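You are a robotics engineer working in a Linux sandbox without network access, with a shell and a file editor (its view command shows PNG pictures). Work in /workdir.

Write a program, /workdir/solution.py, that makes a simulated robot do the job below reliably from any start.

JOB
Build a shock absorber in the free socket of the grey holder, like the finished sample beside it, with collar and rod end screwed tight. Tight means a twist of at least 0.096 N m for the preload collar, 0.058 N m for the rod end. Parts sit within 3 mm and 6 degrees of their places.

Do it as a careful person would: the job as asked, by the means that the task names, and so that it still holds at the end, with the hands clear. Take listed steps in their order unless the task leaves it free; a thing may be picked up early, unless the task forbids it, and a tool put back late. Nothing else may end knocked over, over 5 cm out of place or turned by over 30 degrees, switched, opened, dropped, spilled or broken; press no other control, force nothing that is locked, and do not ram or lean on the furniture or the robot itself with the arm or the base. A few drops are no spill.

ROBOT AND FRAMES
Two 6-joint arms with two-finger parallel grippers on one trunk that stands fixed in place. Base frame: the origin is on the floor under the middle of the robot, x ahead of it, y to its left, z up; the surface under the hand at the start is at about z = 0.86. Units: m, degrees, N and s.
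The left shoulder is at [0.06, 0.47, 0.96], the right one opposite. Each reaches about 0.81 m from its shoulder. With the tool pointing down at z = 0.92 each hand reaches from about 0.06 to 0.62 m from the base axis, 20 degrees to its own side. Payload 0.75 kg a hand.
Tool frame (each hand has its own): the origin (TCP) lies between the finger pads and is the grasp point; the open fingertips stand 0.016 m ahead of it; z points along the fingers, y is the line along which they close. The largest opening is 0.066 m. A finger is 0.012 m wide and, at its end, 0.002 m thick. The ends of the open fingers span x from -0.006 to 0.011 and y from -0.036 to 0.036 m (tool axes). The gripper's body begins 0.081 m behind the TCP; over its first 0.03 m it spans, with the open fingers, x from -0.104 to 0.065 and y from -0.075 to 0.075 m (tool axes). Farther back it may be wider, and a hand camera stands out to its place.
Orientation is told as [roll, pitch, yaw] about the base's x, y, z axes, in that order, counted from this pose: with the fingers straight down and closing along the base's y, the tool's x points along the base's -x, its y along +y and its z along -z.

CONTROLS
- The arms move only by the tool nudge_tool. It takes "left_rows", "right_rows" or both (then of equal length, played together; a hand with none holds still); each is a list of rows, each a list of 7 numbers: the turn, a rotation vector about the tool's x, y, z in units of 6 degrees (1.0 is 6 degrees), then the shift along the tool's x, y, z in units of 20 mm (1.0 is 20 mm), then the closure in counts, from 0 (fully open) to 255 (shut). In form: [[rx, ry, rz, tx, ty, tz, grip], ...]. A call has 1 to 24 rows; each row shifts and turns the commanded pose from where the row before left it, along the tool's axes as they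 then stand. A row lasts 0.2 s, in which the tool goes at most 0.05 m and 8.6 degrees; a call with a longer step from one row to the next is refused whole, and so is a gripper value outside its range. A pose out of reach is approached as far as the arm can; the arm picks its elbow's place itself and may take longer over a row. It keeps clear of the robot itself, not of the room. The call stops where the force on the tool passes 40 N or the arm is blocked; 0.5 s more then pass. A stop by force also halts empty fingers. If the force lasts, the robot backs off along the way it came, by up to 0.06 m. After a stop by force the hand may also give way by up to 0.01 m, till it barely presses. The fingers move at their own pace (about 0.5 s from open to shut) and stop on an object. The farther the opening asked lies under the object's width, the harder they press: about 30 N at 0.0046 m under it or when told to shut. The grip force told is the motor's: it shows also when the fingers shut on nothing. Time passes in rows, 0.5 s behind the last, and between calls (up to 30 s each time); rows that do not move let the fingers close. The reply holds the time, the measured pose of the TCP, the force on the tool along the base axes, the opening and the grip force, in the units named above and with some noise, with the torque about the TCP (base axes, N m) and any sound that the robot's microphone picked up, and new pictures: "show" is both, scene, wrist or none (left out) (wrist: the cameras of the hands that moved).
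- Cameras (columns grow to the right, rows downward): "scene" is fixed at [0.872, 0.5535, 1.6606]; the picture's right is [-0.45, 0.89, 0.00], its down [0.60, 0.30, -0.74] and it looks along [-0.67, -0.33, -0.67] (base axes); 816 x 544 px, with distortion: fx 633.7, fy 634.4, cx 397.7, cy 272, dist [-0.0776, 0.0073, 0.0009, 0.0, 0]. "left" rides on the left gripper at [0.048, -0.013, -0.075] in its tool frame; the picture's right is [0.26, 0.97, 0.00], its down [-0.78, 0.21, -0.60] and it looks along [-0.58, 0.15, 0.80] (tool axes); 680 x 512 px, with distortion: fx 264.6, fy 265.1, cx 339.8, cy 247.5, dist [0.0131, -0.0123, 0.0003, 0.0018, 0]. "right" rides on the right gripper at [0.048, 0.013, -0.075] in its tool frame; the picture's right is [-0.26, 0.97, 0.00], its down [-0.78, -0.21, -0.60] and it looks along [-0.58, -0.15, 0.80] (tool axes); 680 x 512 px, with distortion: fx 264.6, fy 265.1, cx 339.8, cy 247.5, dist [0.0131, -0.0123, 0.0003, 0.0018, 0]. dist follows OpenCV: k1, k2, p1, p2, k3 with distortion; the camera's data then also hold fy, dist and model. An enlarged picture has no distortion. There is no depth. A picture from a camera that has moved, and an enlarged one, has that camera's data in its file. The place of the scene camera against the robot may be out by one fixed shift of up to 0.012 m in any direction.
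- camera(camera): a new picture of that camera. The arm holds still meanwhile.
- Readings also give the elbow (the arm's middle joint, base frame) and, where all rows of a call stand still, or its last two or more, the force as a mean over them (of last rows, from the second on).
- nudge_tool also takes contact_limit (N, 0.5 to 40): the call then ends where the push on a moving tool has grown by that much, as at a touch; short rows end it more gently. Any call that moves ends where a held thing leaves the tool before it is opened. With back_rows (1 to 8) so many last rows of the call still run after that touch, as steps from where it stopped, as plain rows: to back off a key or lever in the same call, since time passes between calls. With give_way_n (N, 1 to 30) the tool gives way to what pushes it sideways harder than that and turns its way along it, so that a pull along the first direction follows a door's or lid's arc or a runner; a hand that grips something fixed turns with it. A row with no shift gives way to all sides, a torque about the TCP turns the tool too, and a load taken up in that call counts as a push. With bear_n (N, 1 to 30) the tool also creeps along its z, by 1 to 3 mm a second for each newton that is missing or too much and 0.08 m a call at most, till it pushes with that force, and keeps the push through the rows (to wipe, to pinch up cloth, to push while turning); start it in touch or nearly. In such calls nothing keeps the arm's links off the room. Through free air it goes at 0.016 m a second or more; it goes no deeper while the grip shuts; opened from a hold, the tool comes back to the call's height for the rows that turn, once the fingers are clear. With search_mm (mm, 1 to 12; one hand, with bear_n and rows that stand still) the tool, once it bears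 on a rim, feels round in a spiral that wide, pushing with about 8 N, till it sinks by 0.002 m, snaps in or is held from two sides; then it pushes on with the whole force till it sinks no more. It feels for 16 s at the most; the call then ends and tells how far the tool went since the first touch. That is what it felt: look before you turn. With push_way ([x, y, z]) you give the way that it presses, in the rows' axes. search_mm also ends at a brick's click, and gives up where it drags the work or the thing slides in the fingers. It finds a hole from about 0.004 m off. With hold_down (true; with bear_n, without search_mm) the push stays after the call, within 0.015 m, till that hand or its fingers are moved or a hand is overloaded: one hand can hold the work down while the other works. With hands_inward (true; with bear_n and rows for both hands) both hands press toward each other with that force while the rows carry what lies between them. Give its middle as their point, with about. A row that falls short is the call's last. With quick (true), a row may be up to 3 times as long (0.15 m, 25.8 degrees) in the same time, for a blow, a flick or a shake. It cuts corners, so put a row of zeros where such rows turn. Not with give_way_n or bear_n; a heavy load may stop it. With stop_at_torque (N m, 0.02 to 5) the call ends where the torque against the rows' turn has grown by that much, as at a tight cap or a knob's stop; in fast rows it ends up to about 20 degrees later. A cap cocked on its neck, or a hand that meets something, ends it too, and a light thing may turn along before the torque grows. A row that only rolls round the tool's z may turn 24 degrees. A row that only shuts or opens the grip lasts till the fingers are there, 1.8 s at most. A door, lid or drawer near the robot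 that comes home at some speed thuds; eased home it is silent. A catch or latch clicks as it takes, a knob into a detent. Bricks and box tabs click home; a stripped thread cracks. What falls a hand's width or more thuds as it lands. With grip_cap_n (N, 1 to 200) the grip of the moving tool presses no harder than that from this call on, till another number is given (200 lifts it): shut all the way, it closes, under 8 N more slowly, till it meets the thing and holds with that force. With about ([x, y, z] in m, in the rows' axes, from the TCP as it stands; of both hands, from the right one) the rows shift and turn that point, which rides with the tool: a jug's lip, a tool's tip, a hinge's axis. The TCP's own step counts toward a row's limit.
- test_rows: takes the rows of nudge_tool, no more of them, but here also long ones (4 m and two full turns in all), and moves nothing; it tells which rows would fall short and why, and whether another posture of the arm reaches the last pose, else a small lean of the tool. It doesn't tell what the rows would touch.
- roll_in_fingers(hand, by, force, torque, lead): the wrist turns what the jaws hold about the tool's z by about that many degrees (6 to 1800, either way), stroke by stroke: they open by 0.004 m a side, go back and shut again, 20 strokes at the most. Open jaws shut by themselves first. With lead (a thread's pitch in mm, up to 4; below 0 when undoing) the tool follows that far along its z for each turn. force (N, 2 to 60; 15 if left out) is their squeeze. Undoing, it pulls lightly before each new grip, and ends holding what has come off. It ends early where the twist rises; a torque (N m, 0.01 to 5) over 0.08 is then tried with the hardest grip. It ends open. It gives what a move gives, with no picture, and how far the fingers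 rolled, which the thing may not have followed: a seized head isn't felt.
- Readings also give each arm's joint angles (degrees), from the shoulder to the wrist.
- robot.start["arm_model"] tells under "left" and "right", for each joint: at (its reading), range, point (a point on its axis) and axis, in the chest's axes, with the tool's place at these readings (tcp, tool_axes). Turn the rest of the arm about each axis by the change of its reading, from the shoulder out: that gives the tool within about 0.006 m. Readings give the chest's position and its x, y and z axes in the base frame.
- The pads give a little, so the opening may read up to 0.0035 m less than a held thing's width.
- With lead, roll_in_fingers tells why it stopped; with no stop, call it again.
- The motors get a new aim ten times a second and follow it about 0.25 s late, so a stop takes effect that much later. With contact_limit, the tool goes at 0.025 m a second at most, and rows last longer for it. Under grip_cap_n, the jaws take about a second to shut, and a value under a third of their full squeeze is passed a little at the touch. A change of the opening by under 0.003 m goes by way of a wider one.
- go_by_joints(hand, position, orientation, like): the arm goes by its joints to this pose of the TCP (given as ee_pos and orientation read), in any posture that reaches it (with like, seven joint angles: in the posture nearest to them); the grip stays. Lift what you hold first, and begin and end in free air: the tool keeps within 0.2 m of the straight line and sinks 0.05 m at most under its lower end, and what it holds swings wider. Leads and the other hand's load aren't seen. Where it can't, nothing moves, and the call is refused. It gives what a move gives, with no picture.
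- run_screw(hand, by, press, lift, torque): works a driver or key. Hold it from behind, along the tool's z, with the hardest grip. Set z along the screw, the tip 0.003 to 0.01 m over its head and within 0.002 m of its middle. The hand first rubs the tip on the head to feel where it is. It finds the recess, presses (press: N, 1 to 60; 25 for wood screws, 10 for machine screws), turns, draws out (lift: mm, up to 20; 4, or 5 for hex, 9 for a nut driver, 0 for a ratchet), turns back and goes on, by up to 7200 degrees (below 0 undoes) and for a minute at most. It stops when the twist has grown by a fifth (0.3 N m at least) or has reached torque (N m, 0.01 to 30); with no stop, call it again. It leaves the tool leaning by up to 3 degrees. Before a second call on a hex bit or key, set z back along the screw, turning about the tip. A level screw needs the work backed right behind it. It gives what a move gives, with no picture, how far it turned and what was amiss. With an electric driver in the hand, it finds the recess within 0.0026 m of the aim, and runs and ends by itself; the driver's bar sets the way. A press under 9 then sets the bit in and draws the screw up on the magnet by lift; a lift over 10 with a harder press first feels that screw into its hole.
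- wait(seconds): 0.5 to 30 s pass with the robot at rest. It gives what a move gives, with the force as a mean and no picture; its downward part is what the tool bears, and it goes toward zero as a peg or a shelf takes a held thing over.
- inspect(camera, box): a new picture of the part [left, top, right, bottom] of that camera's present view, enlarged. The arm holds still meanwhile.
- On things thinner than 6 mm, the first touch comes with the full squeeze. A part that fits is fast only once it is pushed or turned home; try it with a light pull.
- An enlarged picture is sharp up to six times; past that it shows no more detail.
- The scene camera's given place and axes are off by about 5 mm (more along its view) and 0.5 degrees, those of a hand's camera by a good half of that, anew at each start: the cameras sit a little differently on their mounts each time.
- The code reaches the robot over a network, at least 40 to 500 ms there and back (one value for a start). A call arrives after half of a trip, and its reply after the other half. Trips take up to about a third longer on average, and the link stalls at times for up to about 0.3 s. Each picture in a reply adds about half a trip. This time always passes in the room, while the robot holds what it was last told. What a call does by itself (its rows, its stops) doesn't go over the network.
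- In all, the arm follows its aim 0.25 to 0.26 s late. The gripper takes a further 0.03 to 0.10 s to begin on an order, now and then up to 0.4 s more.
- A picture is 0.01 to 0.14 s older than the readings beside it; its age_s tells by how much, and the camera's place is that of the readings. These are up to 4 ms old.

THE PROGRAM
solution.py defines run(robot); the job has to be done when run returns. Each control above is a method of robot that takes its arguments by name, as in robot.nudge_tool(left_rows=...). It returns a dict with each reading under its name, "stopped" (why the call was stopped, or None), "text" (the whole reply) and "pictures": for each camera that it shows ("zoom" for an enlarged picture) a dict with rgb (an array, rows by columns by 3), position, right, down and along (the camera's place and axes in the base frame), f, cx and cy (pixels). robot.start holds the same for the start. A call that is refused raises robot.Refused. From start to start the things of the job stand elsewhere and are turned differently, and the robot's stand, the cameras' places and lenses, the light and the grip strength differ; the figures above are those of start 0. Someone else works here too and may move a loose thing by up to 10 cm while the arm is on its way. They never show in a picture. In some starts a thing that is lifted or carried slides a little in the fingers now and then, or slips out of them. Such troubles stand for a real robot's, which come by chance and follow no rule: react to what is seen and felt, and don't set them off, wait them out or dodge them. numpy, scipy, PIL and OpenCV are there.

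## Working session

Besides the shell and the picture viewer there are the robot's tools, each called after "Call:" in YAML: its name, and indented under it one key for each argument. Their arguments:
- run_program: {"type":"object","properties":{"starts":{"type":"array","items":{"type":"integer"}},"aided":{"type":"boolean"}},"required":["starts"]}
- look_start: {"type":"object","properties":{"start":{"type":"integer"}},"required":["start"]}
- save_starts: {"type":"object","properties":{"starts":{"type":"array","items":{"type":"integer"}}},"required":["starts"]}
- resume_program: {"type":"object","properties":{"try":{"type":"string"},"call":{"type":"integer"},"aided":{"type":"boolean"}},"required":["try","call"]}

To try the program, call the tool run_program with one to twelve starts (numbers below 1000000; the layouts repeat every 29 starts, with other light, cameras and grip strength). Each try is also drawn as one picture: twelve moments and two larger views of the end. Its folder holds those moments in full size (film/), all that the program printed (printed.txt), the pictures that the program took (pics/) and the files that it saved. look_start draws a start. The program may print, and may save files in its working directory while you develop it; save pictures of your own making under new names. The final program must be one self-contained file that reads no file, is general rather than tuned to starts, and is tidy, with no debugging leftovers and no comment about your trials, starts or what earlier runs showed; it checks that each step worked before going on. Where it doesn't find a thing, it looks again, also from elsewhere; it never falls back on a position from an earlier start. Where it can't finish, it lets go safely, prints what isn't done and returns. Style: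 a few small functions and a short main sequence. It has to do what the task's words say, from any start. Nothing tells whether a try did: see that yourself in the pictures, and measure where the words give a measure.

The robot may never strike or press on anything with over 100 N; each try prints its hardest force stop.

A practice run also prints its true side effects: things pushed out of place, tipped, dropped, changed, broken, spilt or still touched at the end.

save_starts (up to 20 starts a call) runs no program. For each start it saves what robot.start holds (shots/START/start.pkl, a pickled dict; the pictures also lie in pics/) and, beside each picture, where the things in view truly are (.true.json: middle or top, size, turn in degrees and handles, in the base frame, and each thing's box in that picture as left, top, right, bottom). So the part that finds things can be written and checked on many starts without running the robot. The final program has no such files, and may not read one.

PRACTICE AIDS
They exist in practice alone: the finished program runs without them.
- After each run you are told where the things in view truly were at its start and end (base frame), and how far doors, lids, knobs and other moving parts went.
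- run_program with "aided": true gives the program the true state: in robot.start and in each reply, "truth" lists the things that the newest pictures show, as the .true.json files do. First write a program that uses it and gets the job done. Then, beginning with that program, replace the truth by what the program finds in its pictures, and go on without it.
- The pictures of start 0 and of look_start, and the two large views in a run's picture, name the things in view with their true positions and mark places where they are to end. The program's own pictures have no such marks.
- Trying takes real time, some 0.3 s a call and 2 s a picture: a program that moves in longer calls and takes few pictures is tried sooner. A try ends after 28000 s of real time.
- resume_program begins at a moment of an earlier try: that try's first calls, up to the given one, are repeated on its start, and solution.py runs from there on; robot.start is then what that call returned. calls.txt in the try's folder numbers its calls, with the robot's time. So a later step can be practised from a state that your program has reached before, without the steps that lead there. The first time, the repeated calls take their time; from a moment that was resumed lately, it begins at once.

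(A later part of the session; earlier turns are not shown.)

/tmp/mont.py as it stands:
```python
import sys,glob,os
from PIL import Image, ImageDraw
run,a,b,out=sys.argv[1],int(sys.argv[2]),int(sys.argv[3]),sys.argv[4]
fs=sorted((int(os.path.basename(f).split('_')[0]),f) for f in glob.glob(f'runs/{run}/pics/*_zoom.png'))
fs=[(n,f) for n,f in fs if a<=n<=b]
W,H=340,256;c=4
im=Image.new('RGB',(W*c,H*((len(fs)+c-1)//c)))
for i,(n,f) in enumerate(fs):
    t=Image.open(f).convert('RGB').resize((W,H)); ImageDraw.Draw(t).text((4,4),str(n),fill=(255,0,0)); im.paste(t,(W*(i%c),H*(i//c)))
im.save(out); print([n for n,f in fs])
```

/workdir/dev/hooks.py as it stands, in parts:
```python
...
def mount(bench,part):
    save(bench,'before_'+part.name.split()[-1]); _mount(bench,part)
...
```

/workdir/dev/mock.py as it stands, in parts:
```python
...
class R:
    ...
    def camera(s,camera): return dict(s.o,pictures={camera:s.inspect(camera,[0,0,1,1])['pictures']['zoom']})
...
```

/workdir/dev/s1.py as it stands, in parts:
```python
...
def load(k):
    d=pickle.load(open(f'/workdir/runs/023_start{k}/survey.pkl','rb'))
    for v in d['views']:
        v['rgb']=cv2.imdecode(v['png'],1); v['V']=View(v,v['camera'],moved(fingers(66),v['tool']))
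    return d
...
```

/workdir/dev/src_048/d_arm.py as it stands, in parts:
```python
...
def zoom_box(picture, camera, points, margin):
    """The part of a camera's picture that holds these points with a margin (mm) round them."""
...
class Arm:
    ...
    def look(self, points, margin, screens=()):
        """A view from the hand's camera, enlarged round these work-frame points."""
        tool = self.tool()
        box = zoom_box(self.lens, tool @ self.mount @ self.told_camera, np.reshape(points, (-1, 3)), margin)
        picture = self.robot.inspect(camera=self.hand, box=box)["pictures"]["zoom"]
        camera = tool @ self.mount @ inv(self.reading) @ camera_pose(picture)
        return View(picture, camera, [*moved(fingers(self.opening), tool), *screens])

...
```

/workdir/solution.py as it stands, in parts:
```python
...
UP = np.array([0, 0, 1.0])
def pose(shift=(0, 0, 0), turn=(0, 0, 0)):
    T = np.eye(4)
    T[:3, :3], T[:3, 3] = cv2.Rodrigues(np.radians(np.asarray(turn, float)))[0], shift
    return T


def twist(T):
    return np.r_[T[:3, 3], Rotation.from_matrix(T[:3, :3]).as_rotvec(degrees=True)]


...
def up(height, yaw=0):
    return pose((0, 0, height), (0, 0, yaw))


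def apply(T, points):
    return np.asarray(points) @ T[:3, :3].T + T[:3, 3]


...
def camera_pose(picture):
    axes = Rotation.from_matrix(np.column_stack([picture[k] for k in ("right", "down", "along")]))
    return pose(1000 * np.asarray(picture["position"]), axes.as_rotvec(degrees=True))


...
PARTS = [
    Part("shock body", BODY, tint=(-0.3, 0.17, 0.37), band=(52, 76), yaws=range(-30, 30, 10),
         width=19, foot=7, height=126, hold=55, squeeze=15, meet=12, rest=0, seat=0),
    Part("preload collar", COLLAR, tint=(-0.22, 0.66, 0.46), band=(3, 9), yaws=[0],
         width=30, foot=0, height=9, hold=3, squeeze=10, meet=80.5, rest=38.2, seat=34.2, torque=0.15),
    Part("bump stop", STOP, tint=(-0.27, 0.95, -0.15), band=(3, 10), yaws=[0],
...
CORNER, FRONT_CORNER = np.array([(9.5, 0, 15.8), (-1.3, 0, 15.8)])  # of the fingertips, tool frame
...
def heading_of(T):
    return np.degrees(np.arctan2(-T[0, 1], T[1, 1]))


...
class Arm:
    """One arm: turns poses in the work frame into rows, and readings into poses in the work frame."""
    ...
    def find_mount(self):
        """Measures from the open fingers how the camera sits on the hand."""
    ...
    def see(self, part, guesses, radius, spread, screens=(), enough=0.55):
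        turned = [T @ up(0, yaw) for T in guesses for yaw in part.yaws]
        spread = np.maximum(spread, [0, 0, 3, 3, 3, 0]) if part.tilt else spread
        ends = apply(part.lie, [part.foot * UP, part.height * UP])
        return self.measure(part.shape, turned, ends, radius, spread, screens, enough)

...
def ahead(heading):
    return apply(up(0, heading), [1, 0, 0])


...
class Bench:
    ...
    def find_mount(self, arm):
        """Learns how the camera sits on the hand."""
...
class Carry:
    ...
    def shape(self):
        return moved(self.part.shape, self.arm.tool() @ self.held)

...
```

View /tmp/m.png

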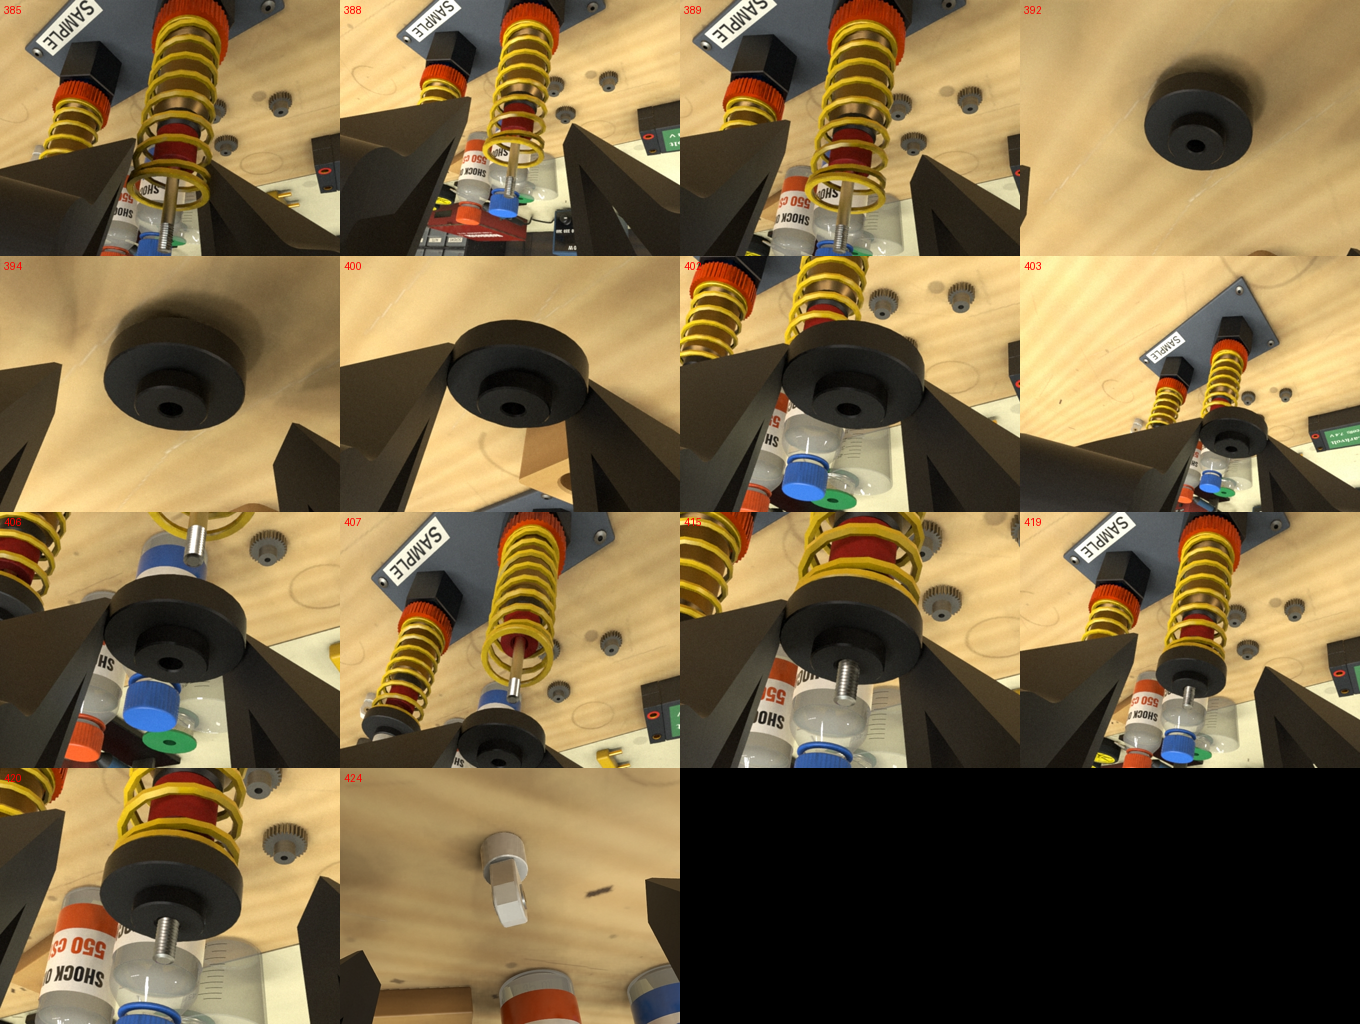

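```bash
cd /workdir; python3 /tmp/mont.py 048_start237 426 474 /tmp/m.png; grep -n "ROD_END\|rod end" -A1 src/c_things.py | head -60
```

```text
[426, 433, 434, 435, 436, 437, 440, 441, 442, 443, 446, 447, 448, 449, 450, 463, 464, 465, 466, 469, 470, 471, 473, 474]
42:ROD_END = drum(6.5, 0, 9, bevel=0.3) + eye()
43-SOCKET = drum(17, 4.6, 30, sides=6)
--
47:                  + moved(CUP, up(104.7)) + moved(ROD_END, up(119.2)), SAMPLE_AT))
48-
--
66:    Part("rod end", ROD_END, tint=(-0.02, -0.08, -0.2), band=(5, 23), yaws=range(-90, 90, 15),
67-         width=13, foot=0, height=26, hold=3.5, squeeze=12, meet=126.2, rest=122.8, seat=119.2, torque=0.11)]
--
71:         "shock spring": [(91, spin) for spin in range(0, 360, 45)], "rod end": [(91, 90), (99, 0)]}
72-LYING = 45
```

View /tmp/m.png

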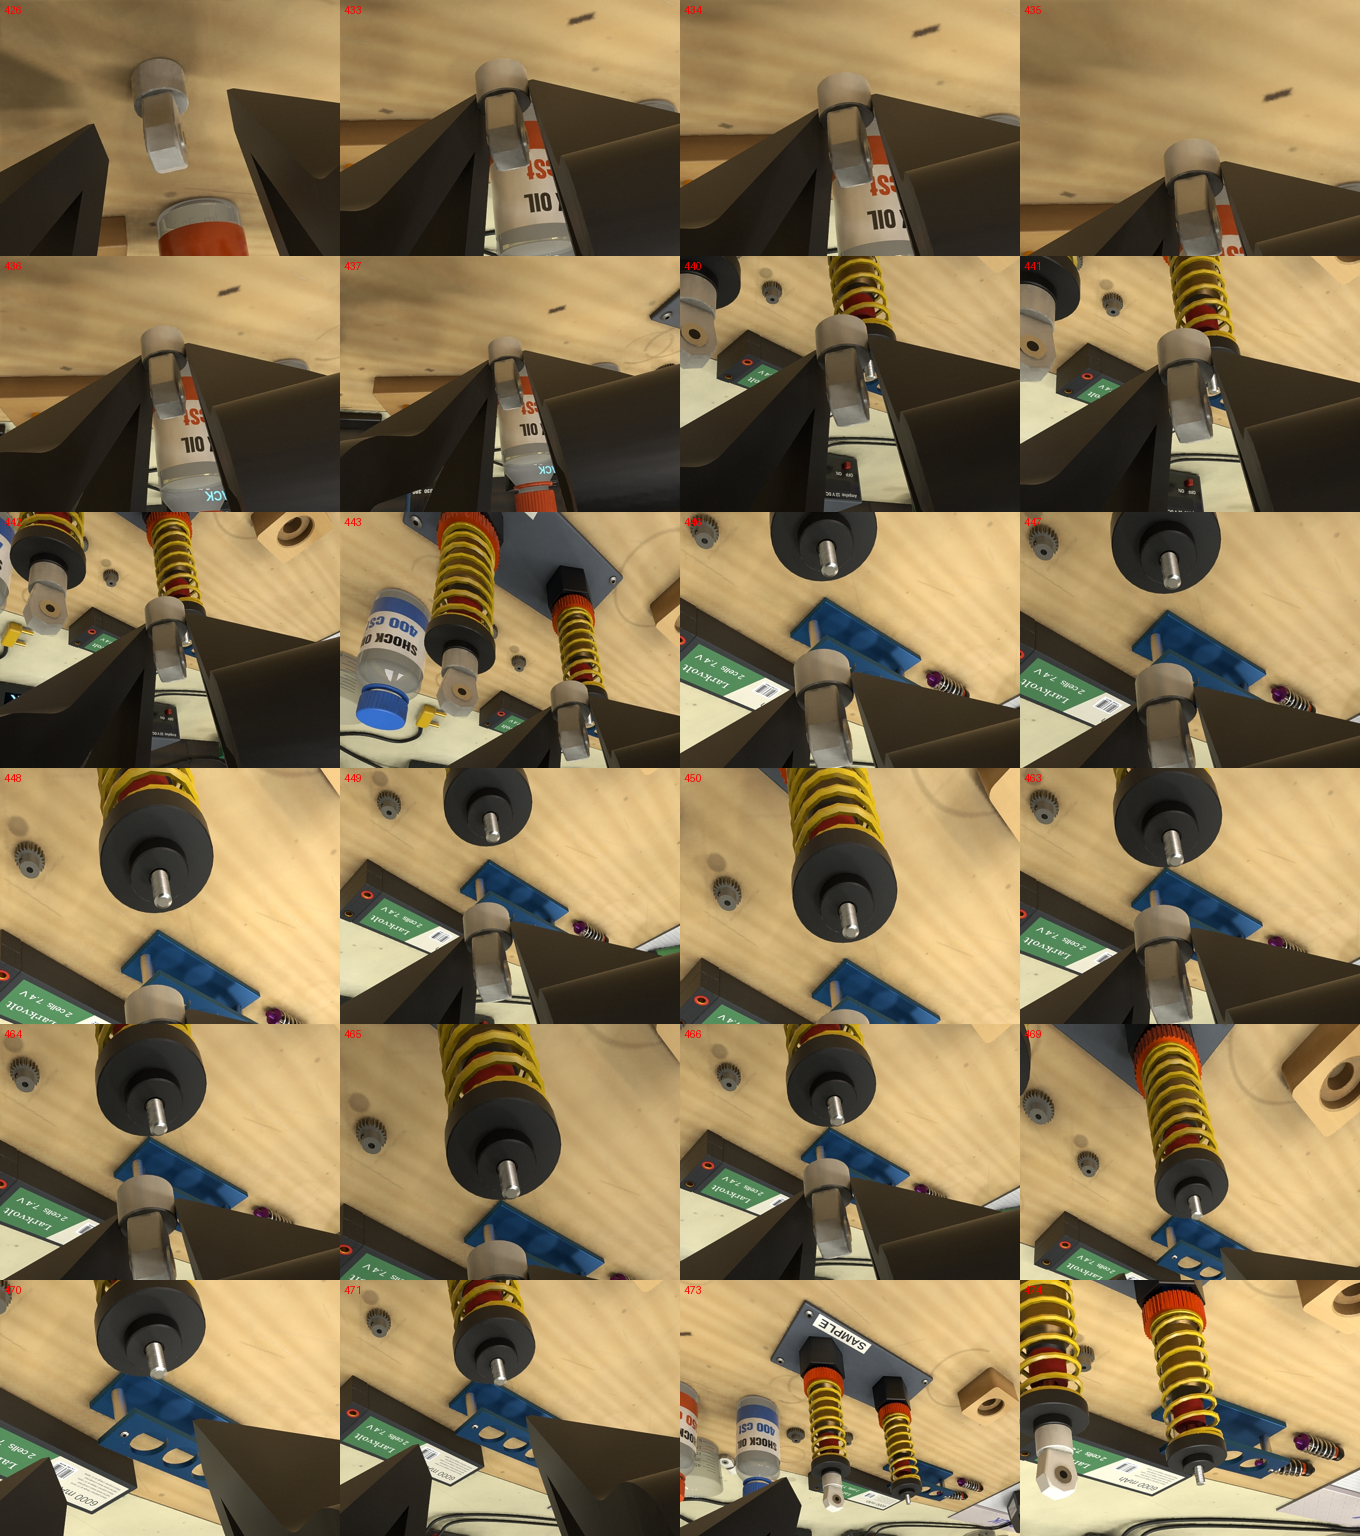

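```bash
cd /workdir; cat src/b_see.py; sed -n 1,110p src/c_things.py; cat runs/048_start237/pics/000_right.json; ls shots | head -40 | tr '\n' ' '
```

```text
# ---------------------------------------------------------------- pictures

GRID = 2.5
TINTS = np.array([[0.1, 0.1, 0.1], [1, -1, 0], [0, 1, -1]])  # log RGB to brightness, redness and yellowness


def camera_pose(picture):
    axes = Rotation.from_matrix(np.column_stack([picture[k] for k in ("right", "down", "along")]))
    return pose(1000 * np.asarray(picture["position"]), axes.as_rotvec(degrees=True))


class View:
    """An enlarged picture, its camera's pose in the work frame, and what blocks its sight."""

    def __init__(self, picture, camera, screens=()):
        self.rgb = cv2.GaussianBlur(picture["rgb"].astype(np.float32), (0, 0), 0.8)
        self.f, self.centre = picture["f"], np.array([picture["cx"], picture["cy"]])
        self.camera, self.screens = camera, list(screens)

    def pixels(self, points):
        seen = apply(inv(self.camera), points)
        return self.centre + self.f * seen[..., :2] / np.maximum(seen[..., 2:], 1)

    def covers(self, uv, margin=4):
        return ((uv > margin) & (uv < np.array(self.rgb.shape[1::-1]) - 1 - margin)).all(-1)

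    def edges(self, shape, T):
        """The shape's edges at pose T: pixels, normals, and how a twist of T moves them along these."""
        eye = inv(T) @ self.camera
        points, along = outline(shape, eye[:3, 3], moved(self.screens, inv(T)))
        uv = self.pixels(apply(T, points))
        normal = unit(self.pixels(apply(T, points + 0.01 * along)) - uv)[:, ::-1] * [1, -1]
        depth = apply(inv(eye), points)[:, 2:]
        pull = np.c_[self.f * normal, ((self.centre - uv) * normal).sum(1)] / depth @ eye[:3, :3].T
        keep = self.covers(uv)
        return uv[keep], normal[keep], np.c_[pull, np.radians(np.cross(points, pull))][keep]

    def offsets(self, uv, normal, reach):
        """How far along each normal the picture's nearest clear edge lies, and how clear it is."""
        steps = np.arange(-int(2 * reach) - 3, int(2 * reach) + 4) / 2
        probe = uv[:, None] + normal[:, None] * steps[:, None]
        sideways = normal[:, None, ::-1] * [1, -1]
        profile = np.mean([cv2.remap(self.rgb, (probe + k * sideways).astype(np.float32), None, cv2.INTER_CUBIC,
                                     borderMode=cv2.BORDER_REPLICATE) for k in (-3, -1.5, 0, 1.5, 3)], 0)
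        slope, steps = norm(profile[:, 2:] - profile[:, :-2], axis=2), steps[2:-2]
        a, b, c = slope[:, :-2], slope[:, 1:-1], slope[:, 2:]
        merit = np.where((b >= a) & (b > c) & (b > 2.5), np.sqrt(b) * np.exp(-(steps / reach) ** 2), 0)
        best = np.arange(len(uv)), merit.argmax(1)
        a, b, c = a[best], b[best], c[best]
        offset = steps[best[1]] + (a - c) / 4 / np.minimum(a - 2 * b + c, -1e-6)
        return offset, (merit[best] > 0) * np.minimum(b / 12, 1)

    def edge_maps(self, shrink):
        """For twelve directions, how much each pixel of the shrunk picture looks like an edge across it."""
        small = cv2.resize(16 * np.sqrt(self.rgb), None, fx=1 / shrink, fy=1 / shrink, interpolation=cv2.INTER_AREA)
        gx, gy = (cv2.Sobel(cv2.GaussianBlur(small, (0, 0), 0.7), -1, *d) / 8 for d in ((1, 0), (0, 1)))
        slopes = np.array([norm(gx * np.cos(a) + gy * np.sin(a), axis=2) for a in np.arange(12) * np.pi / 12])
        clear = np.maximum(slopes - 1.5 * np.roll(slopes, 6, 0), 0).astype(np.float32)
        return np.array([cv2.GaussianBlur(m / (m + 4), (0, 0), 1) for m in clear])


Fit = namedtuple("Fit", "pose score doubt")


def scan(view, shape, guesses, radius, shrink=2):
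    """The best of the guessed poses, and where it fits when shifted across the view by up to radius."""
    depth = apply(inv(view.camera), guesses[0][:3, 3])[2]
    reach, best = int(np.clip(radius * view.f / depth / shrink, 1, 150)), (-1, guesses[0], guesses[0])
    maps = np.pad(view.edge_maps(shrink), ((0, 0), (reach, reach), (reach, reach)))
    for T in guesses:
        uv, normal, pull = view.edges(shape, T)
        if len(uv) < 12:
            continue
        ways = np.round(np.arctan2(normal[:, 1], normal[:, 0]) * 12 / np.pi).astype(int) % 12
        votes = sum(maps[k, v:v + 2 * reach + 1, u:u + 2 * reach + 1]
                    for k, (u, v) in zip(ways, (uv / shrink).astype(int))) / (len(uv) + 10)
        if votes.max() > best[0]:
            shift = shrink * (np.array(np.unravel_index(votes.argmax(), votes.shape))[::-1] - reach)
            best = votes.max(), T, T @ pose(np.linalg.lstsq(pull[:, :3], normal @ shift, rcond=0.01)[0])
    return best[1:]


def fit(view, shape, expected, start, spread, reach=8):
    """Lays the shape's edges onto those in the view; spread tells how far from `expected` it may be."""
    T, stiffness = start, np.diag(1 / np.asarray(spread, float))
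    for reach in np.geomspace(reach, 1.5, 7):
        uv, normal, pull = view.edges(shape, T)
        if len(uv) < 12:
            return Fit(expected, 0, np.diag(spread) ** 2)
        offset, clear = view.offsets(uv, normal, reach)
        step, drift = np.zeros(6), twist(inv(expected) @ T)
        for softness in (1, 0.5, 0.25, 0.25):
            weight = clear / np.hypot(1, (pull @ step - offset) / (softness * reach)) / np.sqrt(reach)
            system = np.r_[pull * weight[:, None], stiffness]
            step = np.linalg.lstsq(system, np.r_[offset * weight, -stiffness @ drift], rcond=None)[0]
        T = T @ screw(step)
    near = abs(pull @ step - offset) < np.maximum(0.8, 0.16 * norm(pull[:, :3], axis=1))
    return Fit(T, np.minimum(2 * clear, 1) @ near / max(len(uv), 80), inv(system.T @ system))


def likely_places(view, part, bench):
    """The points of the bench's grid where the view shows a patch of the part's colour and size, best first."""
    def layer(image, z):
        uv = view.pixels(bench + [0, 0, z])
        return cv2.remap(image.astype(np.float32), uv.astype(np.float32), None, cv2.INTER_LINEAR)

    def in_sight(points):
        return view.covers(view.pixels(points)) & ~hidden(points, view.camera[:3, 3], view.screens)

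    tint, probes = np.log(view.rgb + 12) @ TINTS.T, bench[::6, ::6].reshape(-1, 3)
    u, v = view.pixels(probes[in_sight(probes)]).astype(int).T
    tint -= np.median(tint[v, u], 0)
    share = tint @ part.tint / norm(part.tint) ** 2
    stray = norm(tint - share[..., None] * part.tint, axis=2) / (0.35 * norm(part.tint) * np.maximum(share, 0.5))
    alike = np.clip(share, 0, 1) * np.exp(-0.5 * (stray ** 2 + np.maximum(share - 1.5, 0) ** 2))
    bare = np.exp(-(norm(tint, axis=2) / 0.15) ** 2)
    layers = np.mean([layer(np.dstack([alike, bare]), z) for z in np.linspace(*part.band, 5)], 0)
    near, far = (cv2.GaussianBlur(layers, (0, 0), size / GRID) for size in (0.3 * part.width, 0.5 * part.width + 12))
    votes = (near[..., 0] - 1.3 * far[..., 0]) * far[..., 1] ** 0.7
    peaks = (votes == cv2.dilate(votes, np.ones((11, 11)))) & (votes > 0.04)
    places = bench[peaks][np.argsort(-votes[peaks])]
    return places[in_sight(places + [0, 0, np.mean(part.band)])]


# ---------------------------------------------------------------- the things of the job

def fingers(opening):
    """Both fingers in the tool frame: their volume, and the edges that show well."""
    shape = []
    for side in (1, -1):
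        def at(x, y, back):
            return np.array([x, side * (opening / 2 - 0.1 + y), 15.8 - back])
        front, rear, notch = at(-1.3, 0, 0), at(9.5, 0, 0), at(2.8, 1.45, 18.1)
        shape += line([at(-11.1, 2.4, 30), front, rear, at(14.8, 2.4, 30)])
        shape += line([at(0, 2.4, 30), notch, at(5.5, 2.4, 30)])
        corners = [at(x, y, back) for back, xs, ys in ((0, (-1.3, 9.5), (0.2, 1.5)), (60, (-21, 20), (5, 26)))
                   for x in xs for y in ys]
        shape += solid(np.array(corners), "")
        shape += solid(np.array([at(x, y, back) for x, back in ((18, 50), (35, 62), (35, 80), (0, 80))
                                 for y in (4, 28)]), "")
    return shape


def eye():
    profile = ((4.85, 8.7), (6.76, 18.74), (5.06, 23.9), (0, 26))
    corners = np.unique([(x, side * y, z) for x in (-3.54, 3.54) for side in (1, -1) for y, z in profile], axis=0)
    faces = [pose((x, 0, 18.95), (0, 90, 0)) for x in (-3.88, 3.88)]
    return solid(corners, "st") + [p for face in faces for r in (1.57, 3.52) for p in moved(circle(r, 0, 16), face)]


def spring():
    coil = np.tile(ring(11.85, 0, 12), (8, 1))[:85] + np.outer(np.linspace(3, 62, 85), [0, 0, 1])
    ends = [drum(12.7, z, z + 2)[0]._replace(planes=np.zeros((0, 4))) for z in (0, 63)]
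    return wire(coil, 1.04) + ends + circle(10.45, 2, 40) + circle(10.45, 65, 40)


SAMPLE_AT = pose((0, -72, 0))
BODY = (drum(12.4, 18, 34.2, sides=6) + drum(9.9, 34.2, 48.7, "st") + drum(9.57, 48.7, 78, "st")
        + lathe([(9.57, 78), (7.48, 80.5)], "t") + drum(7.48, 80.5, 85, "st") + drum(2, 85, 126.2, "st"))
COLLAR = drum(15, 0, 9) + circle(10.2, 9, 40)
STOP = drum(7, 0, 12, bevel=0.3) + circle(3.4, 12)
SPRING = spring()
CUP = drum(9, 0, 4, "") + drum(13.5, 4, 10, bevel=0.3) + drum(7, 9.7, 14, "st", 0.3) + circle(2.4, 14)
ROD_END = drum(6.5, 0, 9, bevel=0.3) + eye()
SOCKET = drum(17, 4.6, 30, sides=6)
HOLDER = (moved(block(30.36, 64.73, -1.1, 4.6, "bt"), pose((0, -36, 0))) + SOCKET + circle(14.4, 30, 6)
          + [p for x in (-25.26, 25.26) for y in (-95.25, 23.25) for p in moved(circle(2.3, 4.6, 12), pose((x, y, 0)))]
          + moved(SOCKET + drum(15, 34.8, 43.9) + drum(9.57, 43.9, 78, "s") + drum(9, 43.9, 109, "")
                  + moved(CUP, up(104.7)) + moved(ROD_END, up(119.2)), SAMPLE_AT))

# Heights count from a part's own origin: `foot` is its lowest point, `hold` where the fingertips go, and
# `band` where it has its `tint` against the bench. `yaws` are the turns at which it looks different.
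# `meet`, `rest` and `seat` are the origin's heights over the bench where it first meets the build, where
# it comes to rest by its weight, and where it ends. `torque` (N m) is what it is screwed to.
Part = namedtuple("Part", "name shape tint band yaws width foot height hold squeeze meet rest seat torque tilt lie",
                  defaults=(0, 0, np.eye(4)))
PARTS = [
    Part("shock body", BODY, tint=(-0.3, 0.17, 0.37), band=(52, 76), yaws=range(-30, 30, 10),
         width=19, foot=7, height=126, hold=55, squeeze=15, meet=12, rest=0, seat=0),
    Part("preload collar", COLLAR, tint=(-0.22, 0.66, 0.46), band=(3, 9), yaws=[0],
         width=30, foot=0, height=9, hold=3, squeeze=10, meet=80.5, rest=38.2, seat=34.2, torque=0.15),
    Part("bump stop", STOP, tint=(-0.27, 0.95, -0.15), band=(3, 10), yaws=[0],
         width=14, foot=0, height=12, hold=4, squeeze=10, meet=126.2, rest=86, seat=86),
    Part("shock spring", SPRING, tint=(-0.09, 0.02, 0.45), band=(8, 58), yaws=range(-180, 180, 30),
         width=25, foot=0, height=65, hold=45, squeeze=10, meet=80.5, rest=43.2, seat=43.2),
    Part("spring cup", CUP, tint=(-0.3, -0.13, -0.27), band=(6, 12), yaws=[0],
         width=27, foot=0, height=14, hold=4, squeeze=10, meet=126.2, rest=104.7, seat=104.7),
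    Part("rod end", ROD_END, tint=(-0.02, -0.08, -0.2), band=(5, 23), yaws=range(-90, 90, 15),
         width=13, foot=0, height=26, hold=3.5, squeeze=12, meet=126.2, rest=122.8, seat=119.2, torque=0.11)]
SAMPLE_SPRING = PARTS[3]._replace(tint=(-0.23, 0.07, 0.6), band=(50, 100))
# How a part may have fallen: tilted so far, and spun so far about its own axis.
FALLS = {"shock body": [(tilt, 30) for tilt in (8, 16, *range(67, 116, 8))], "bump stop": [(91, 0)],
         "shock spring": [(91, spin) for spin in range(0, 360, 45)], "rod end": [(91, 90), (99, 0)]}
LYING = 45


def fallen(part, tilt, spin):
    """The form of a part that has tipped with its top toward x; `lie` is the pose that the fingers take it in."""
    if tilt < LYING:  # caught by its block
        T = up(part.hold) @ pose(turn=(0, tilt, 0)) @ up(-part.hold)
        return part._replace(shape=moved(part.shape, T), yaws=range(-12, 13, 6), tilt=tilt)
    T = pose(turn=(0, tilt, 0)) @ up(-part.hold - 5, spin)
    level = -apply(T, np.concatenate([p.edges[:, 0] for p in part.shape]))[:, 2].min()
    return part._replace(shape=moved(part.shape, up(level) @ T), band=(level - 3, level + 5), yaws=range(-12, 13, 6),
                         hold=level - 4.5, tilt=tilt, lie=up(level) @ T)


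def placings(part, place):
    """The poses that a part may have at a place on the bench, as far as its yaws do not cover them."""
    return [pose(place, (0, 0, yaw)) for yaw in (range(-165, 180, 30) if part.tilt else [0])]


def rims(part):
    return apply(part.lie, np.r_[ring(part.width / 2, part.foot, 8), ring(part.width / 2, part.height, 8)])
{"position": [0.2222, -0.0852, 1.1535], "right": [0.2531, 0.9673, -0.0132], "down": [0.7812, -0.1963, 0.5927], "along": [0.5707, -0.1604, -0.8053], "f": 264.6, "cx": 339.8, "cy": 247.5, "fy": 265.1, "dist": [0.0131, -0.0123, 0.0003, 0.0018, 0], "model": "radial", "age_s": 0.028}0 1 10 11 12 13 14 15 16 17 18 19 2 20 21 22 23 24 25 26 27 28 29 3 30 31 32 33 34 35 36 37 38 39 4 5 6 7 8 9 
```

Call:
save_starts:
  starts: [237]

```text
shots/237: start.pkl, pics/000_scene.true.json, pics/000_right.true.json, pics/000_left.true.json
```

```bash
cd /workdir; cat > dev/rp237.py <<'E'
import sys,json,pickle,numpy as np
sys.path.insert(0,'/workdir')
from PIL import Image
import solution as S
from solution import *
np.set_printoptions(precision=1,suppress=True)
start=pickle.load(open('shots/237/start.pkl','rb'))
def pic(n):
    d=json.load(open(f'runs/048_start237/pics/{n:03d}_zoom.json')); d['rgb']=np.array(Image.open(f'runs/048_start237/pics/{n:03d}_zoom.png').convert('RGB')); return d
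class R: pass
r=R(); r.start=start
arm=Arm(r,'right')
def setpic(n):
    p=pic(n); cam=camera_pose(p); arm.reading=cam@inv(arm.told_camera)
    arm.tool=lambda q=None,T=up(-860)@arm.reading: T
    r.inspect=lambda **k: {'pictures':{'zoom':p}}
setpic(9); arm.opening=66
f=arm.find_mount(); print('mount',f.score,twist(f.pose)); arm.mount=f.pose
part=PARTS[5]
def centre(n):
    p=pic(n); h,w=p['rgb'].shape[:2]; return np.array([(w/2-p['cx'])/p['f'],(h/2-p['cy'])/p['f']]),p['f']
for n in (433,434,435,436,437,440,441,442,446,447,448,449,450,463,464,465,466): print(n,np.round(1000*centre(n)[0]),centre(n)[1],pic(n)['position'])
setpic(433); arm.opening=12.5
tool=arm.tool()
best=[]
for dz in (0,):
    g=pose(apply(tool,CORNER)-3.5*UP-0.5*ahead(heading_of(tool)))
    f=arm.see(part,[g],4,[3,3,3,3,3,10],(),-1); print('433',f.score,twist(inv(g)@f.pose))
held=inv(tool)@f.pose
for n in (433,434,436,440,441,442,446,447,449,463,464,466):
    setpic(n); tool=arm.tool(); spread=[1.5,1.5,1.5,2,2,10]
    out=[]
    for name,search in (('nom',([tool@held],2,spread)),('slid',([up(-z)@tool@held for z in (4,6,8,10,2,12,-3,-6)],2,spread)),('slip',([up(-z)@tool@held for z in (24,15,19,29,34)],4,[3,3,3,4,4,10]))):
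        f=arm.see(part,*search,(),-1); out.append(f'{name} {f.score:.2f} {(f.pose-tool@held)[:3,3]}')
    print(n,' | '.join(out))
E
python3 dev/rp237.py
```

```text
mount 0.68017966 [-5.2  1.5  2.5 -0.1 -0.  -0. ]
433 [ -32. -126.] 735.7 [0.3905, -0.2167, 0.959]
434 [ -40. -168.] 753.9 [0.3906, -0.2167, 0.9591]
435 [ -61. -343.] 789.6 [0.3906, -0.2167, 0.9593]
436 [ -31. -124.] 613.3 [0.3906, -0.2166, 0.9594]
437 [ -35. -118.] 480.1 [0.3907, -0.2166, 0.9595]
440 [ -32. -126.] 735.7 [0.3379, -0.0901, 1.0659]
441 [ -40. -168.] 753.9 [0.338, -0.0895, 1.0663]
442 [ -38. -161.] 565.0 [0.3379, -0.0892, 1.0666]
446 [  15. -339.] 790.6 [0.3818, -0.0434, 1.0698]
447 [   7. -373.] 811.8 [0.3818, -0.0434, 1.0697]
448 [ -20. -528.] 840.9 [0.3818, -0.0434, 1.0696]
449 [  16. -336.] 655.5 [0.3818, -0.0434, 1.0696]
450 [ -38. -608.] 777.8 [0.3818, -0.0435, 1.0697]
463 [  15. -339.] 790.6 [0.3809, -0.0452, 1.0613]
464 [   5. -373.] 808.1 [0.3809, -0.0452, 1.0613]
465 [ -25. -526.] 844.5 [0.3808, -0.0452, 1.0614]
466 [  16. -336.] 655.5 [0.3808, -0.0453, 1.0614]
433 0.7852647 [  0.2   0.1   0.8  -0.5   1.3 -54.6]
433 nom 0.80 [ 0.  0. -0.] | slid 0.81 [ 0.4  0.2 -0.4] | slip 0.41 [  2.7   2.  -11.2]
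434 nom 0.83 [ 0.1  0.  -0.1] | slid 0.81 [ 0.5  0.2 -0.5] | slip 0.43 [  1.9   1.7 -10.8]
436 nom 0.83 [ 0.1  0.  -0.1] | slid 0.84 [ 0.5  0.2 -0.5] | slip 0.43 [  2.8   2.1 -11.4]
440 nom 0.82 [-0.4 -0.3  0.5] | slid 0.81 [-0.1 -0.1  0.2] | slip 0.55 [ -2.6   2.1 -35.2]
441 nom 0.83 [-0.5 -0.5  0.7] | slid 0.83 [-0.3 -0.3  0.4] | slip 0.47 [ -3.2   2.2 -32.4]
442 nom 0.85 [-0.5 -0.4  0.6] | slid 0.81 [-0.2 -0.2  0.2] | slip 0.44 [ -2.9   2.8 -34.4]
446 nom 0.82 [-0.5 -0.5  0.6] | slid 0.83 [-0.2 -0.3  0.3] | slip 0.38 [  2.2  -1.5 -15.3]
447 nom 0.79 [-0.4 -0.5  0.6] | slid 0.81 [-0.2 -0.3  0.3] | slip 0.36 [  3.   -0.9 -16.3]
449 nom 0.83 [-0.4 -0.6  0.6] | slid 0.83 [-0.3 -0.4  0.4] | slip 0.35 [  3.3  -1.  -16.7]
463 nom 0.80 [-0.5 -0.6  0.7] | slid 0.80 [-0.2 -0.3  0.3] | slip 0.46 [  0.2   0.8 -10.8]
464 nom 0.80 [-0.4 -0.5  0.6] | slid 0.80 [-0.3 -0.4  0.4] | slip 0.39 [ -3.    0.1 -14.9]
466 nom 0.77 [-0.6 -0.6  0.8] | slid 0.76 [-0.3 -0.4  0.4] | slip 0.34 [ -3.3   0.3 -15.7]
```

```bash
cd /workdir; cat >> dev/rp237.py <<'E'
print('----')
setpic(433); tool=arm.tool()
ends=apply(tool@held,[0*UP,26*UP]); box=zoom_box(arm.lens,tool@arm.mount@arm.told_camera,ends,19)
L=arm.lens; print(box, 1000*((box[0]+box[2])/2-L['cx'])/L['f'],1000*((box[1]+box[3])/2-L['cy'])/L['f'], L['f']*680/(box[2]-box[0]))
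print('held',twist(held), 'lean', twist(tool)[3:])
for op in (9,10,11,12,13):
    arm.opening=op
    f=arm.see(part,[tool@held],2,[1.5,1.5,1.5,2,2,10],(),-1); print(op,f.score)
arm.opening=66
setpic(424); tool=arm.tool(); print('424',tool[:3,3])
src=None
for n,op in ((424,66),(426,31)):
    setpic(n); arm.opening=op; tool=arm.tool()
    v=arm.look([[0,0,0]],5)
    p=pic(n); h,w=p['rgb'].shape[:2]
    ray=v.camera[:3,:3]@np.r_[centre(n)[0],1]
    for z in (13,):
        g=pose(v.camera[:3,3]+ray*(z-v.camera[2,3])/ray[2]-z*UP)
        for sp in ([5,5,1.5,.3,.3,10],[5,5,10,3,3,10]):
            f=arm.see(part,[g],10,sp,(),-1); print(n,g[:3,3],f.score,f.pose[:3,3],twist(f.pose)[3:])
E
python3 dev/rp237.py | sed -n '/----/,$p'; awk '$1>=374 && $1<=390' runs/048_start237/calls.txt | tr '\n' ';'
```

```text
----
[211, 121, 451, 302] -33.25774754346187 -136.05442176870747 749.7000000000002
held [  11.1   -0.    18.   110.4 -108.2  -30.5] lean [-46.8 143.   13.1]
9 0.33541107
10 0.360095
11 0.5082902
12 0.7554195
13 0.87516534
424 [ 448.3 -192.5   54.9]
424 [ 465.4 -178.7    0. ] 0.80166566 [ 460.5 -181.4    0.2] [ -0.    0.3 -54.9]
424 [ 465.4 -178.7    0. ] 0.8206687 [ 460.5 -181.4    0.1] [ -0.3   0.9 -55.2]
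426 [ 464.2 -179.6    0. ] 0.812032 [ 461.3 -182.3    0.3] [  0.    0.4 -55.3]
426 [ 464.2 -179.6    0. ] 0.8305242 [ 461.3 -182.3    0.2] [ -0.3   1.1 -55.8]
374 466.1 s inspect;375 466.2 s inspect;376 471.1 s nudge_tool;377 471.9 s go_by_joints;378 475.6 s nudge_tool;379 475.6 s inspect;380 476.9 s nudge_tool;381 477.0 s inspect;382 478.0 s nudge_tool;383 479.0 s nudge_tool;384 480.0 s nudge_tool;385 480.9 s nudge_tool;386 484.1 s nudge_tool;387 485.8 s nudge_tool;388 485.9 s inspect;389 486.1 s inspect;390 486.3 s inspect;
```

```bash
cd /workdir; cat dev/hooks.py | head -120; grep -n "rod end" runs/046_start208/log.txt | head -40
```

```text
import pickle,os,time,sys,types,builtins,functools,traceback
_m=types.ModuleType('devtypes'); sys.modules['devtypes']=_m; _m.Piece=Piece; Piece.__module__='devtypes'
_log=open('log.txt','w',buffering=1)
def log(*a): builtins.print(*a,file=_log)
np.set_printoptions(suppress=True,linewidth=220,precision=1)
_fit=fit; _N=[0]
def draw(view,shape,T):
    im=np.clip(view.rgb,0,255).astype(np.uint8)[...,::-1].copy()
    for u in view.edges(shape,T)[0]: cv2.circle(im,tuple(np.round(u*16).astype(int)),14,(0,255,0),-1,cv2.LINE_AA,4)
    return im
class Tagged(list): pass
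_fallen=fallen
def fallen(part,tilt,spin):
    f=_fallen(part,tilt,spin); s=Tagged(f.shape); s.tag=f'{part.name.split()[-1]}@{tilt}/{spin}'; return f._replace(shape=s)
def label(shape):
    for k,v in globals().items():
        if v is shape and k.isupper(): return k
    if getattr(shape,'tag',0): return shape.tag
    return 'BUILD' if len(shape)>=len(BODY) and shape[0].planes.shape==BODY[0].planes.shape and np.allclose(shape[0].planes,BODY[0].planes) else 'FINGERS'
def fit(view,shape,expected,start,spread,reach=8):
    f=_fit(view,shape,expected,start,spread,reach); _N[0]+=1
    who=next((fr.name for fr in traceback.extract_stack()[::-1] if fr.name not in('fit','measure','see','g')),'')
    log(f'  fit{_N[0]:03d} {who} {label(shape)} {f.score:.2f} off',twist(inv(expected)@f.pose),'at',f.pose[:3,3])
    cv2.imwrite(f'fit{_N[0]:03d}.jpg',draw(view,shape,f.pose))
    pickle.dump(dict(shape=[tuple(p) for p in shape] if label(shape) in('BUILD','FINGERS') or '@' in label(shape) else None,label=label(shape),who=who,pose=f.pose,expected=expected,start=start,spread=spread,score=f.score,views=[pack(view)]),open(f'fit{_N[0]:03d}.pkl','wb'))
    return f
def pack(v): return dict(png=cv2.imencode('.png',v.picture['rgb'])[1],f=v.f,cx=v.centre[0],cy=v.centre[1],camera=v.camera,screens=[tuple(p) for p in v.screens],**getattr(v,'info',{}))
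_init=View.__init__
def _keep(s,picture,*a): _init(s,picture,*a); s.picture=picture
View.__init__=_keep
_look=Arm.look
def _look2(s,*a):
    v=_look(s,*a); v.info=dict(tool=s.tool(),opening=s.opening,hand=s.hand,mount=s.mount,q=s.q); return v
Arm.look=_look2
def state(arm):
    o=arm.reply;h=arm.hand
    return f"{h[0]} n={arm.robot.n} t={o['t']:.0f} corner {apply(arm.tool(),CORNER)} F {o[h+'_ft_force']} open {arm.opening:.1f} q {arm.q.round().astype(int)}"
def spy(owner,name,show):
    f=owner[name] if isinstance(owner,dict) else getattr(owner,name)
    def g(*a,**k):
        try: r=f(*a,**k)
        except Trouble as e:
            if not getattr(e,'told',0): e.told=1; log('!! TROUBLE in',name,':',e); builtins.print('trouble:',str(e)[:90])
            raise
        s=show(r,*a,**k)
        if s is not None: log(name,s)
        return r
    owner.__setitem__(name,g) if isinstance(owner,dict) else setattr(owner,name,g)
G=globals()
def _lp(r,view,part,area):
    if not hasattr(view,'saved'): view.saved=1; pickle.dump(dict(views=[pack(view)]),open(f'wide{_N[0]:03d}.pkl','wb'))
    return part.name+' '+str(r[:4,:2].round().astype(int).tolist())
spy(G,'likely_places',_lp)
spy(G,'plan_way',lambda w,b,p,fm,*a:f"--- {p.name} tilt {fm.tilt} {w.arm.hand} lean {w.lean} take {w.take:.0f} put {w.put:.0f} margin {w.margin:.0f} score {w.score:.0f} {[twist(T)[[0,1,5]] for T in a]}")
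spy(G,'plan_strokes',lambda r,*a:f"{r[0].hand} {r[1:]}")
spy(G,'route',lambda r,arm,s,g,posts,pts:f"{len(r)} rows least room {min(room(arm,T,pts,posts) for T in r):.0f} ends {room(arm,s,pts,posts):.0f} {room(arm,g,pts,posts):.0f}")
spy(Screwing,'stroke',lambda r,s,start,end:f"{start:.0f}>{s.heading:.0f} {'STUCK' if r>s.part.torque else ''} {r:.2f} tq [0, {s.last_tq:.2f}] idle {s.idle_torque():.2f} off {apply(s.arm.tool(),CORNER)-apply(s.at(s.heading),CORNER)}")
_idle=Screwing.idle_torque
def _idle2(s): s.last_tq=s.arm.torque() if s.arm.grip==0 else s.last_tq; return _idle(s)
Screwing.idle_torque=_idle2
spy(Screwing,'look',lambda r,s:f"h {s.heading:.0f} z {s.where[2,3]:.1f} lag {(s.eye_heading()-s.heading+20)%90-20:.0f} axis {apply(s.bench.axis,(s.where[2,3]+s.hold)*UP)-(s.where[2,3]+s.hold)*UP} tilt {norm(twist(s.bench.axis)[3:5]):.1f}")
spy(Screwing,'tighten',lambda *a,**k:None)
spy(Carry,'lower',lambda r,*a:str(r))
spy(Arm,'torque',lambda r,arm,waits=0:f"mean {r:.2f} open {arm.opening:.1f} grip {arm.reply[arm.hand+'_grip_force']}" if waits else None)
spy(Arm,'sink',lambda r,arm,p,g,s:f"{r} err {apply(arm.tool(),p)-g} "+state(arm))
spy(Arm,'settle',lambda r,arm,p,g,w,*a,**k:f"err {apply(arm.tool(),p)-g}" if w!=2 else None)
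spy(Arm,'send',lambda *a,**k:None)
spy(Arm,'learn',lambda r,arm,*a:f"{arm.hand} offsets {arm.offsets} origin {twist(inv(arm.stand))}")
spy(Bench,'travel',lambda r,b,arm,g,*a,**k:f"err {(arm.tool()-g)[:3,3]} "+state(arm))
spy(Bench,'seated',lambda r,b,arm,p,h:f"{p.name} {twist(r)}")
spy(Carry,'check',lambda r,c,*a:f"held {twist(c.held)} open {c.arm.opening:.1f}")
for n in('find','set_in','set_down','pick'): spy(Carry,n,lambda *a,**k:None)
for n in('find_holder','calibrate'): spy(Bench,n,lambda *a,**k:None)
for n in('bring','straighten'): spy(G,n,lambda *a,**k:None)
class Counted:
    def __init__(s,r): s.r=r; s.n=0; s.start=r.start; s.Refused=r.Refused
    def __getattr__(s,k):
        f=getattr(s.r,k)
        def g(**kw):
            try: o=f(**kw)
            except s.Refused as e: log('!! REFUSED',k,e); builtins.print('refused',k); raise
            s.n+=1
            extra=[l for l in o.get('text','').splitlines() if not l.startswith(('t:','left_','right_','chest ','left joints allow','right joints allow'))]
            if (extra or o.get('stopped')) and (k not in('inspect','wait') or any(w in str(extra).lower() for w in('sound','crack','thud','click','hear','micro'))): log('   >>',s.n,k,o.get('stopped'),extra)
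            return o
        return g
def save(bench,name):
    r=bench.robot
    d=dict(job={k:v for k,v in vars(bench).items() if k not in('robot','arms','carry','tried','forms','lookouts')},arms=[{k:v for k,v in vars(a).items() if k!='robot'} for a in bench.arms],start=r.start,n=r.n,N=_N[0])
    pickle.dump(d,open(f'{name}.pkl','wb')); log('== saved',name,'at call',r.n,'real %.0f'%(time.time()-_T0),'cpu %.0f'%time.process_time())
def restore(robot,path):
    d=pickle.load(open(path,'rb')); robot.start=d['start']; robot.n=d['n']; _N[0]=d['N']; b=Bench.__new__(Bench); vars(b).update(d['job']); b.robot=robot; b.arms=[]; b.carry=None; b.tried=[]; b.gripped=False; b.forms={p.name:p for p in PARTS}; b.mishap=False
    for v in d['arms']: a=Arm.__new__(Arm); vars(a).update(v); a.robot=robot; b.arms.append(a)
    b.lookouts=cycle(product(LOOKOUTS,b.arms[::-1]))
    return b
_T0=time.time(); _mount=mount
def mount(bench,part):
    save(bench,'before_'+part.name.split()[-1]); _mount(bench,part)
_run=run
def run(robot): _run(Counted(robot)); log('== end real %.0f'%(time.time()-_T0),'cpu %.0f'%time.process_time())
103:likely_places rod end [[88, -276], [131, -285], [37, -196], [75, 219]]
332:plan_way --- rod end tilt 0 right lean 30 take 35 put 55 margin 16 score 32 [array([  34.9, -197. ,  -54.8])]
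360:seated rod end [ -0.5  -0.6 123.4  -0.3  -0.1 -35.8]
368:seated rod end [ -0.7  -0.6 123.3  -0.5  -0.  -36. ]
372:seated rod end [ -0.1  -0.1 122.7  -0.7   0.1 -36.3]
376:seated rod end [ -0.2  -0.3 122.9  -0.6   0.4 -36.8]
380:seated rod end [ -0.1   0.1 122.5  -1.1   0.2 -33.3]
387:seated rod end [ -0.5  -0.1 122.5  -0.5   0.6 -90.5]
394:seated rod end [  0.2   0.1 121.7   0.2   0.3   0.7]
401:seated rod end [ -0.6   0.  121.3  -0.3   0.5 -89.2]
408:seated rod end [  0.2   0.2 120.8   0.2   0.3  -0.3]
415:seated rod end [ -0.7  -0.  120.4  -0.5   0.2 -90.4]
422:seated rod end [ -0.   -0.  119.5   0.3   0.1   0.2]
429:seated rod end [ -0.2   0.2 119.4  -0.7   0.7 -90.6]
436:seated rod end [  0.1  -0.1 118.6   0.4   0.2  -0.3]
447:seated rod end [  0.2  -0.2 118.4   0.7   0.4   5. ]
453:seated rod end [ -0.5  -0.5 119.   -0.3   0.1 -23.6]
459:seated rod end [ -0.3  -0.2 118.6  -0.7   0.3 -51.9]
```

```bash
cd /workdir; python3 - <<'E'
import glob,re
from collections import defaultdict
D=defaultdict(list)
for f in sorted(glob.glob('runs/04[46]_start*/log.txt')):
    cur=[];row=defaultdict(list)
    for l in open(f):
        m=re.match(r'\s+fit\d+ check (\w+) ([\d.]+) off \[(.*?)\]',l)
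        if m: cur.append((m[1],float(m[2]),[float(x) for x in m[3].split()]))
        elif l.startswith('check held') and cur:
            op=float(l.split()[-1]); row[cur[0][0]].append((op,[c[1] for c in cur])); cur=[]
    for k,v in row.items(): D[k].append((f.split('/')[1][-3:],v))
for k in D:
    print('==',k)
    for n,v in D[k]:
        if k=='ROD_END' or any(len(s)>1 for o,s in v): print(n,v[0][0],' | '.join(' '.join(f'{x:.2f}' for x in s) for o,s in v))
    import numpy as np
    print('open',np.percentile([v[0][0] for n,v in D[k]],[0,50,100]),'first',np.percentile([s[0] for n,v in D[k] for o,s in v],[0,10,50,100]))
E
```

```text
== BODY
195 18.0 0.40 0.58 0.76 | 0.75 | 0.84 | 0.78 | 0.80 | 0.76
213 18.0 0.47 0.53 0.71 | 0.77 | 0.80 | 0.77 | 0.78 | 0.71
open [18.  18.2 18.5] first [0.4   0.688 0.77  0.85 ]
== COLLAR
197 29.2 0.47 0.58 0.15 0.43 | 0.85 | 0.87 | 0.83
204 29.1 0.73 | 0.75 | 0.32 0.75 | 0.74
open [28.8 29.1 29.3] first [0.32  0.71  0.755 1.   ]
== STOP
open [12.9  13.25 13.4 ] first [0.81 0.84 0.89 0.97]
== SPRING
200 24.9 0.70 | 0.68 | 0.67 | 0.56 0.60 0.42 0.48
203 24.8 0.55 0.67 | 0.70 | 0.70 | 0.75
204 24.6 0.56 0.68 | 0.56 0.66 | 0.64 | 0.75
205 24.7 0.61 0.70 | 0.60 0.61 0.43 0.58 | 0.64 | 0.63 | 0.65 | 0.66
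208 24.7 0.72 | 0.72 | 0.69 | 0.60 0.59 0.54 0.59
213 24.9 0.59 0.73 | 0.61 0.49 0.48 0.61 | 0.61 0.73 | 0.79
216 24.8 0.74 | 0.76 | 0.78 | 0.61 0.54 0.55 0.75
open [24.2 24.6 24.9] first [0.55 0.61 0.71 0.81]
== CUP
open [25.8 26.  26.7] first [0.67  0.785 0.84  0.94 ]
== ROD_END
193 12.1 0.94 | 0.86 | 0.92 | 0.92
194 12.4 0.81 | 0.73 | 0.77 | 0.69
195 12.5 0.83 | 0.78 | 0.80 | 0.76
196 12.2 0.77 | 0.76 | 0.80 | 0.79
197 13.0 0.87 | 0.85 | 0.88 | 0.86
198 13.2 0.89 | 0.81 | 0.85 | 0.87
199 12.3 0.84 | 0.89 | 0.82 | 0.87
200 12.9 0.59 0.56 0.28 0.58 | 0.92 | 0.91 | 0.86
201 12.3 0.75 | 0.77 | 0.74 | 0.78
202 12.3 0.87 | 0.88 | 0.81 | 0.84
203 12.7 0.92 | 0.90 | 0.86 | 0.87
204 12.2 0.88 | 0.83 | 0.81 | 0.81
205 12.2 0.76 | 0.68 | 0.71 | 0.69
206 12.2 0.85 | 0.79 | 0.77 | 0.79
207 12.5 0.96 | 0.97 | 0.95 | 0.94
208 12.2 0.92 | 0.89 | 0.89 | 0.91
209 12.3 0.78 | 0.78 | 0.81 | 0.63
210 12.0 0.77 | 0.76 | 0.80 | 0.75
211 12.3 0.87 | 0.89 | 0.92 | 0.86
212 12.3 0.90 | 0.88 | 0.92 | 0.89
213 12.2 0.92 | 0.93 | 0.85 | 0.82
214 12.4 0.86 | 0.84 | 0.81 | 0.84
215 12.2 0.96 | 0.92 | 0.98 | 0.96
216 12.0 0.93 | 0.95 | 0.91 | 0.92
open [12.  12.3 13.2] first [0.59  0.755 0.855 0.98 ]
```

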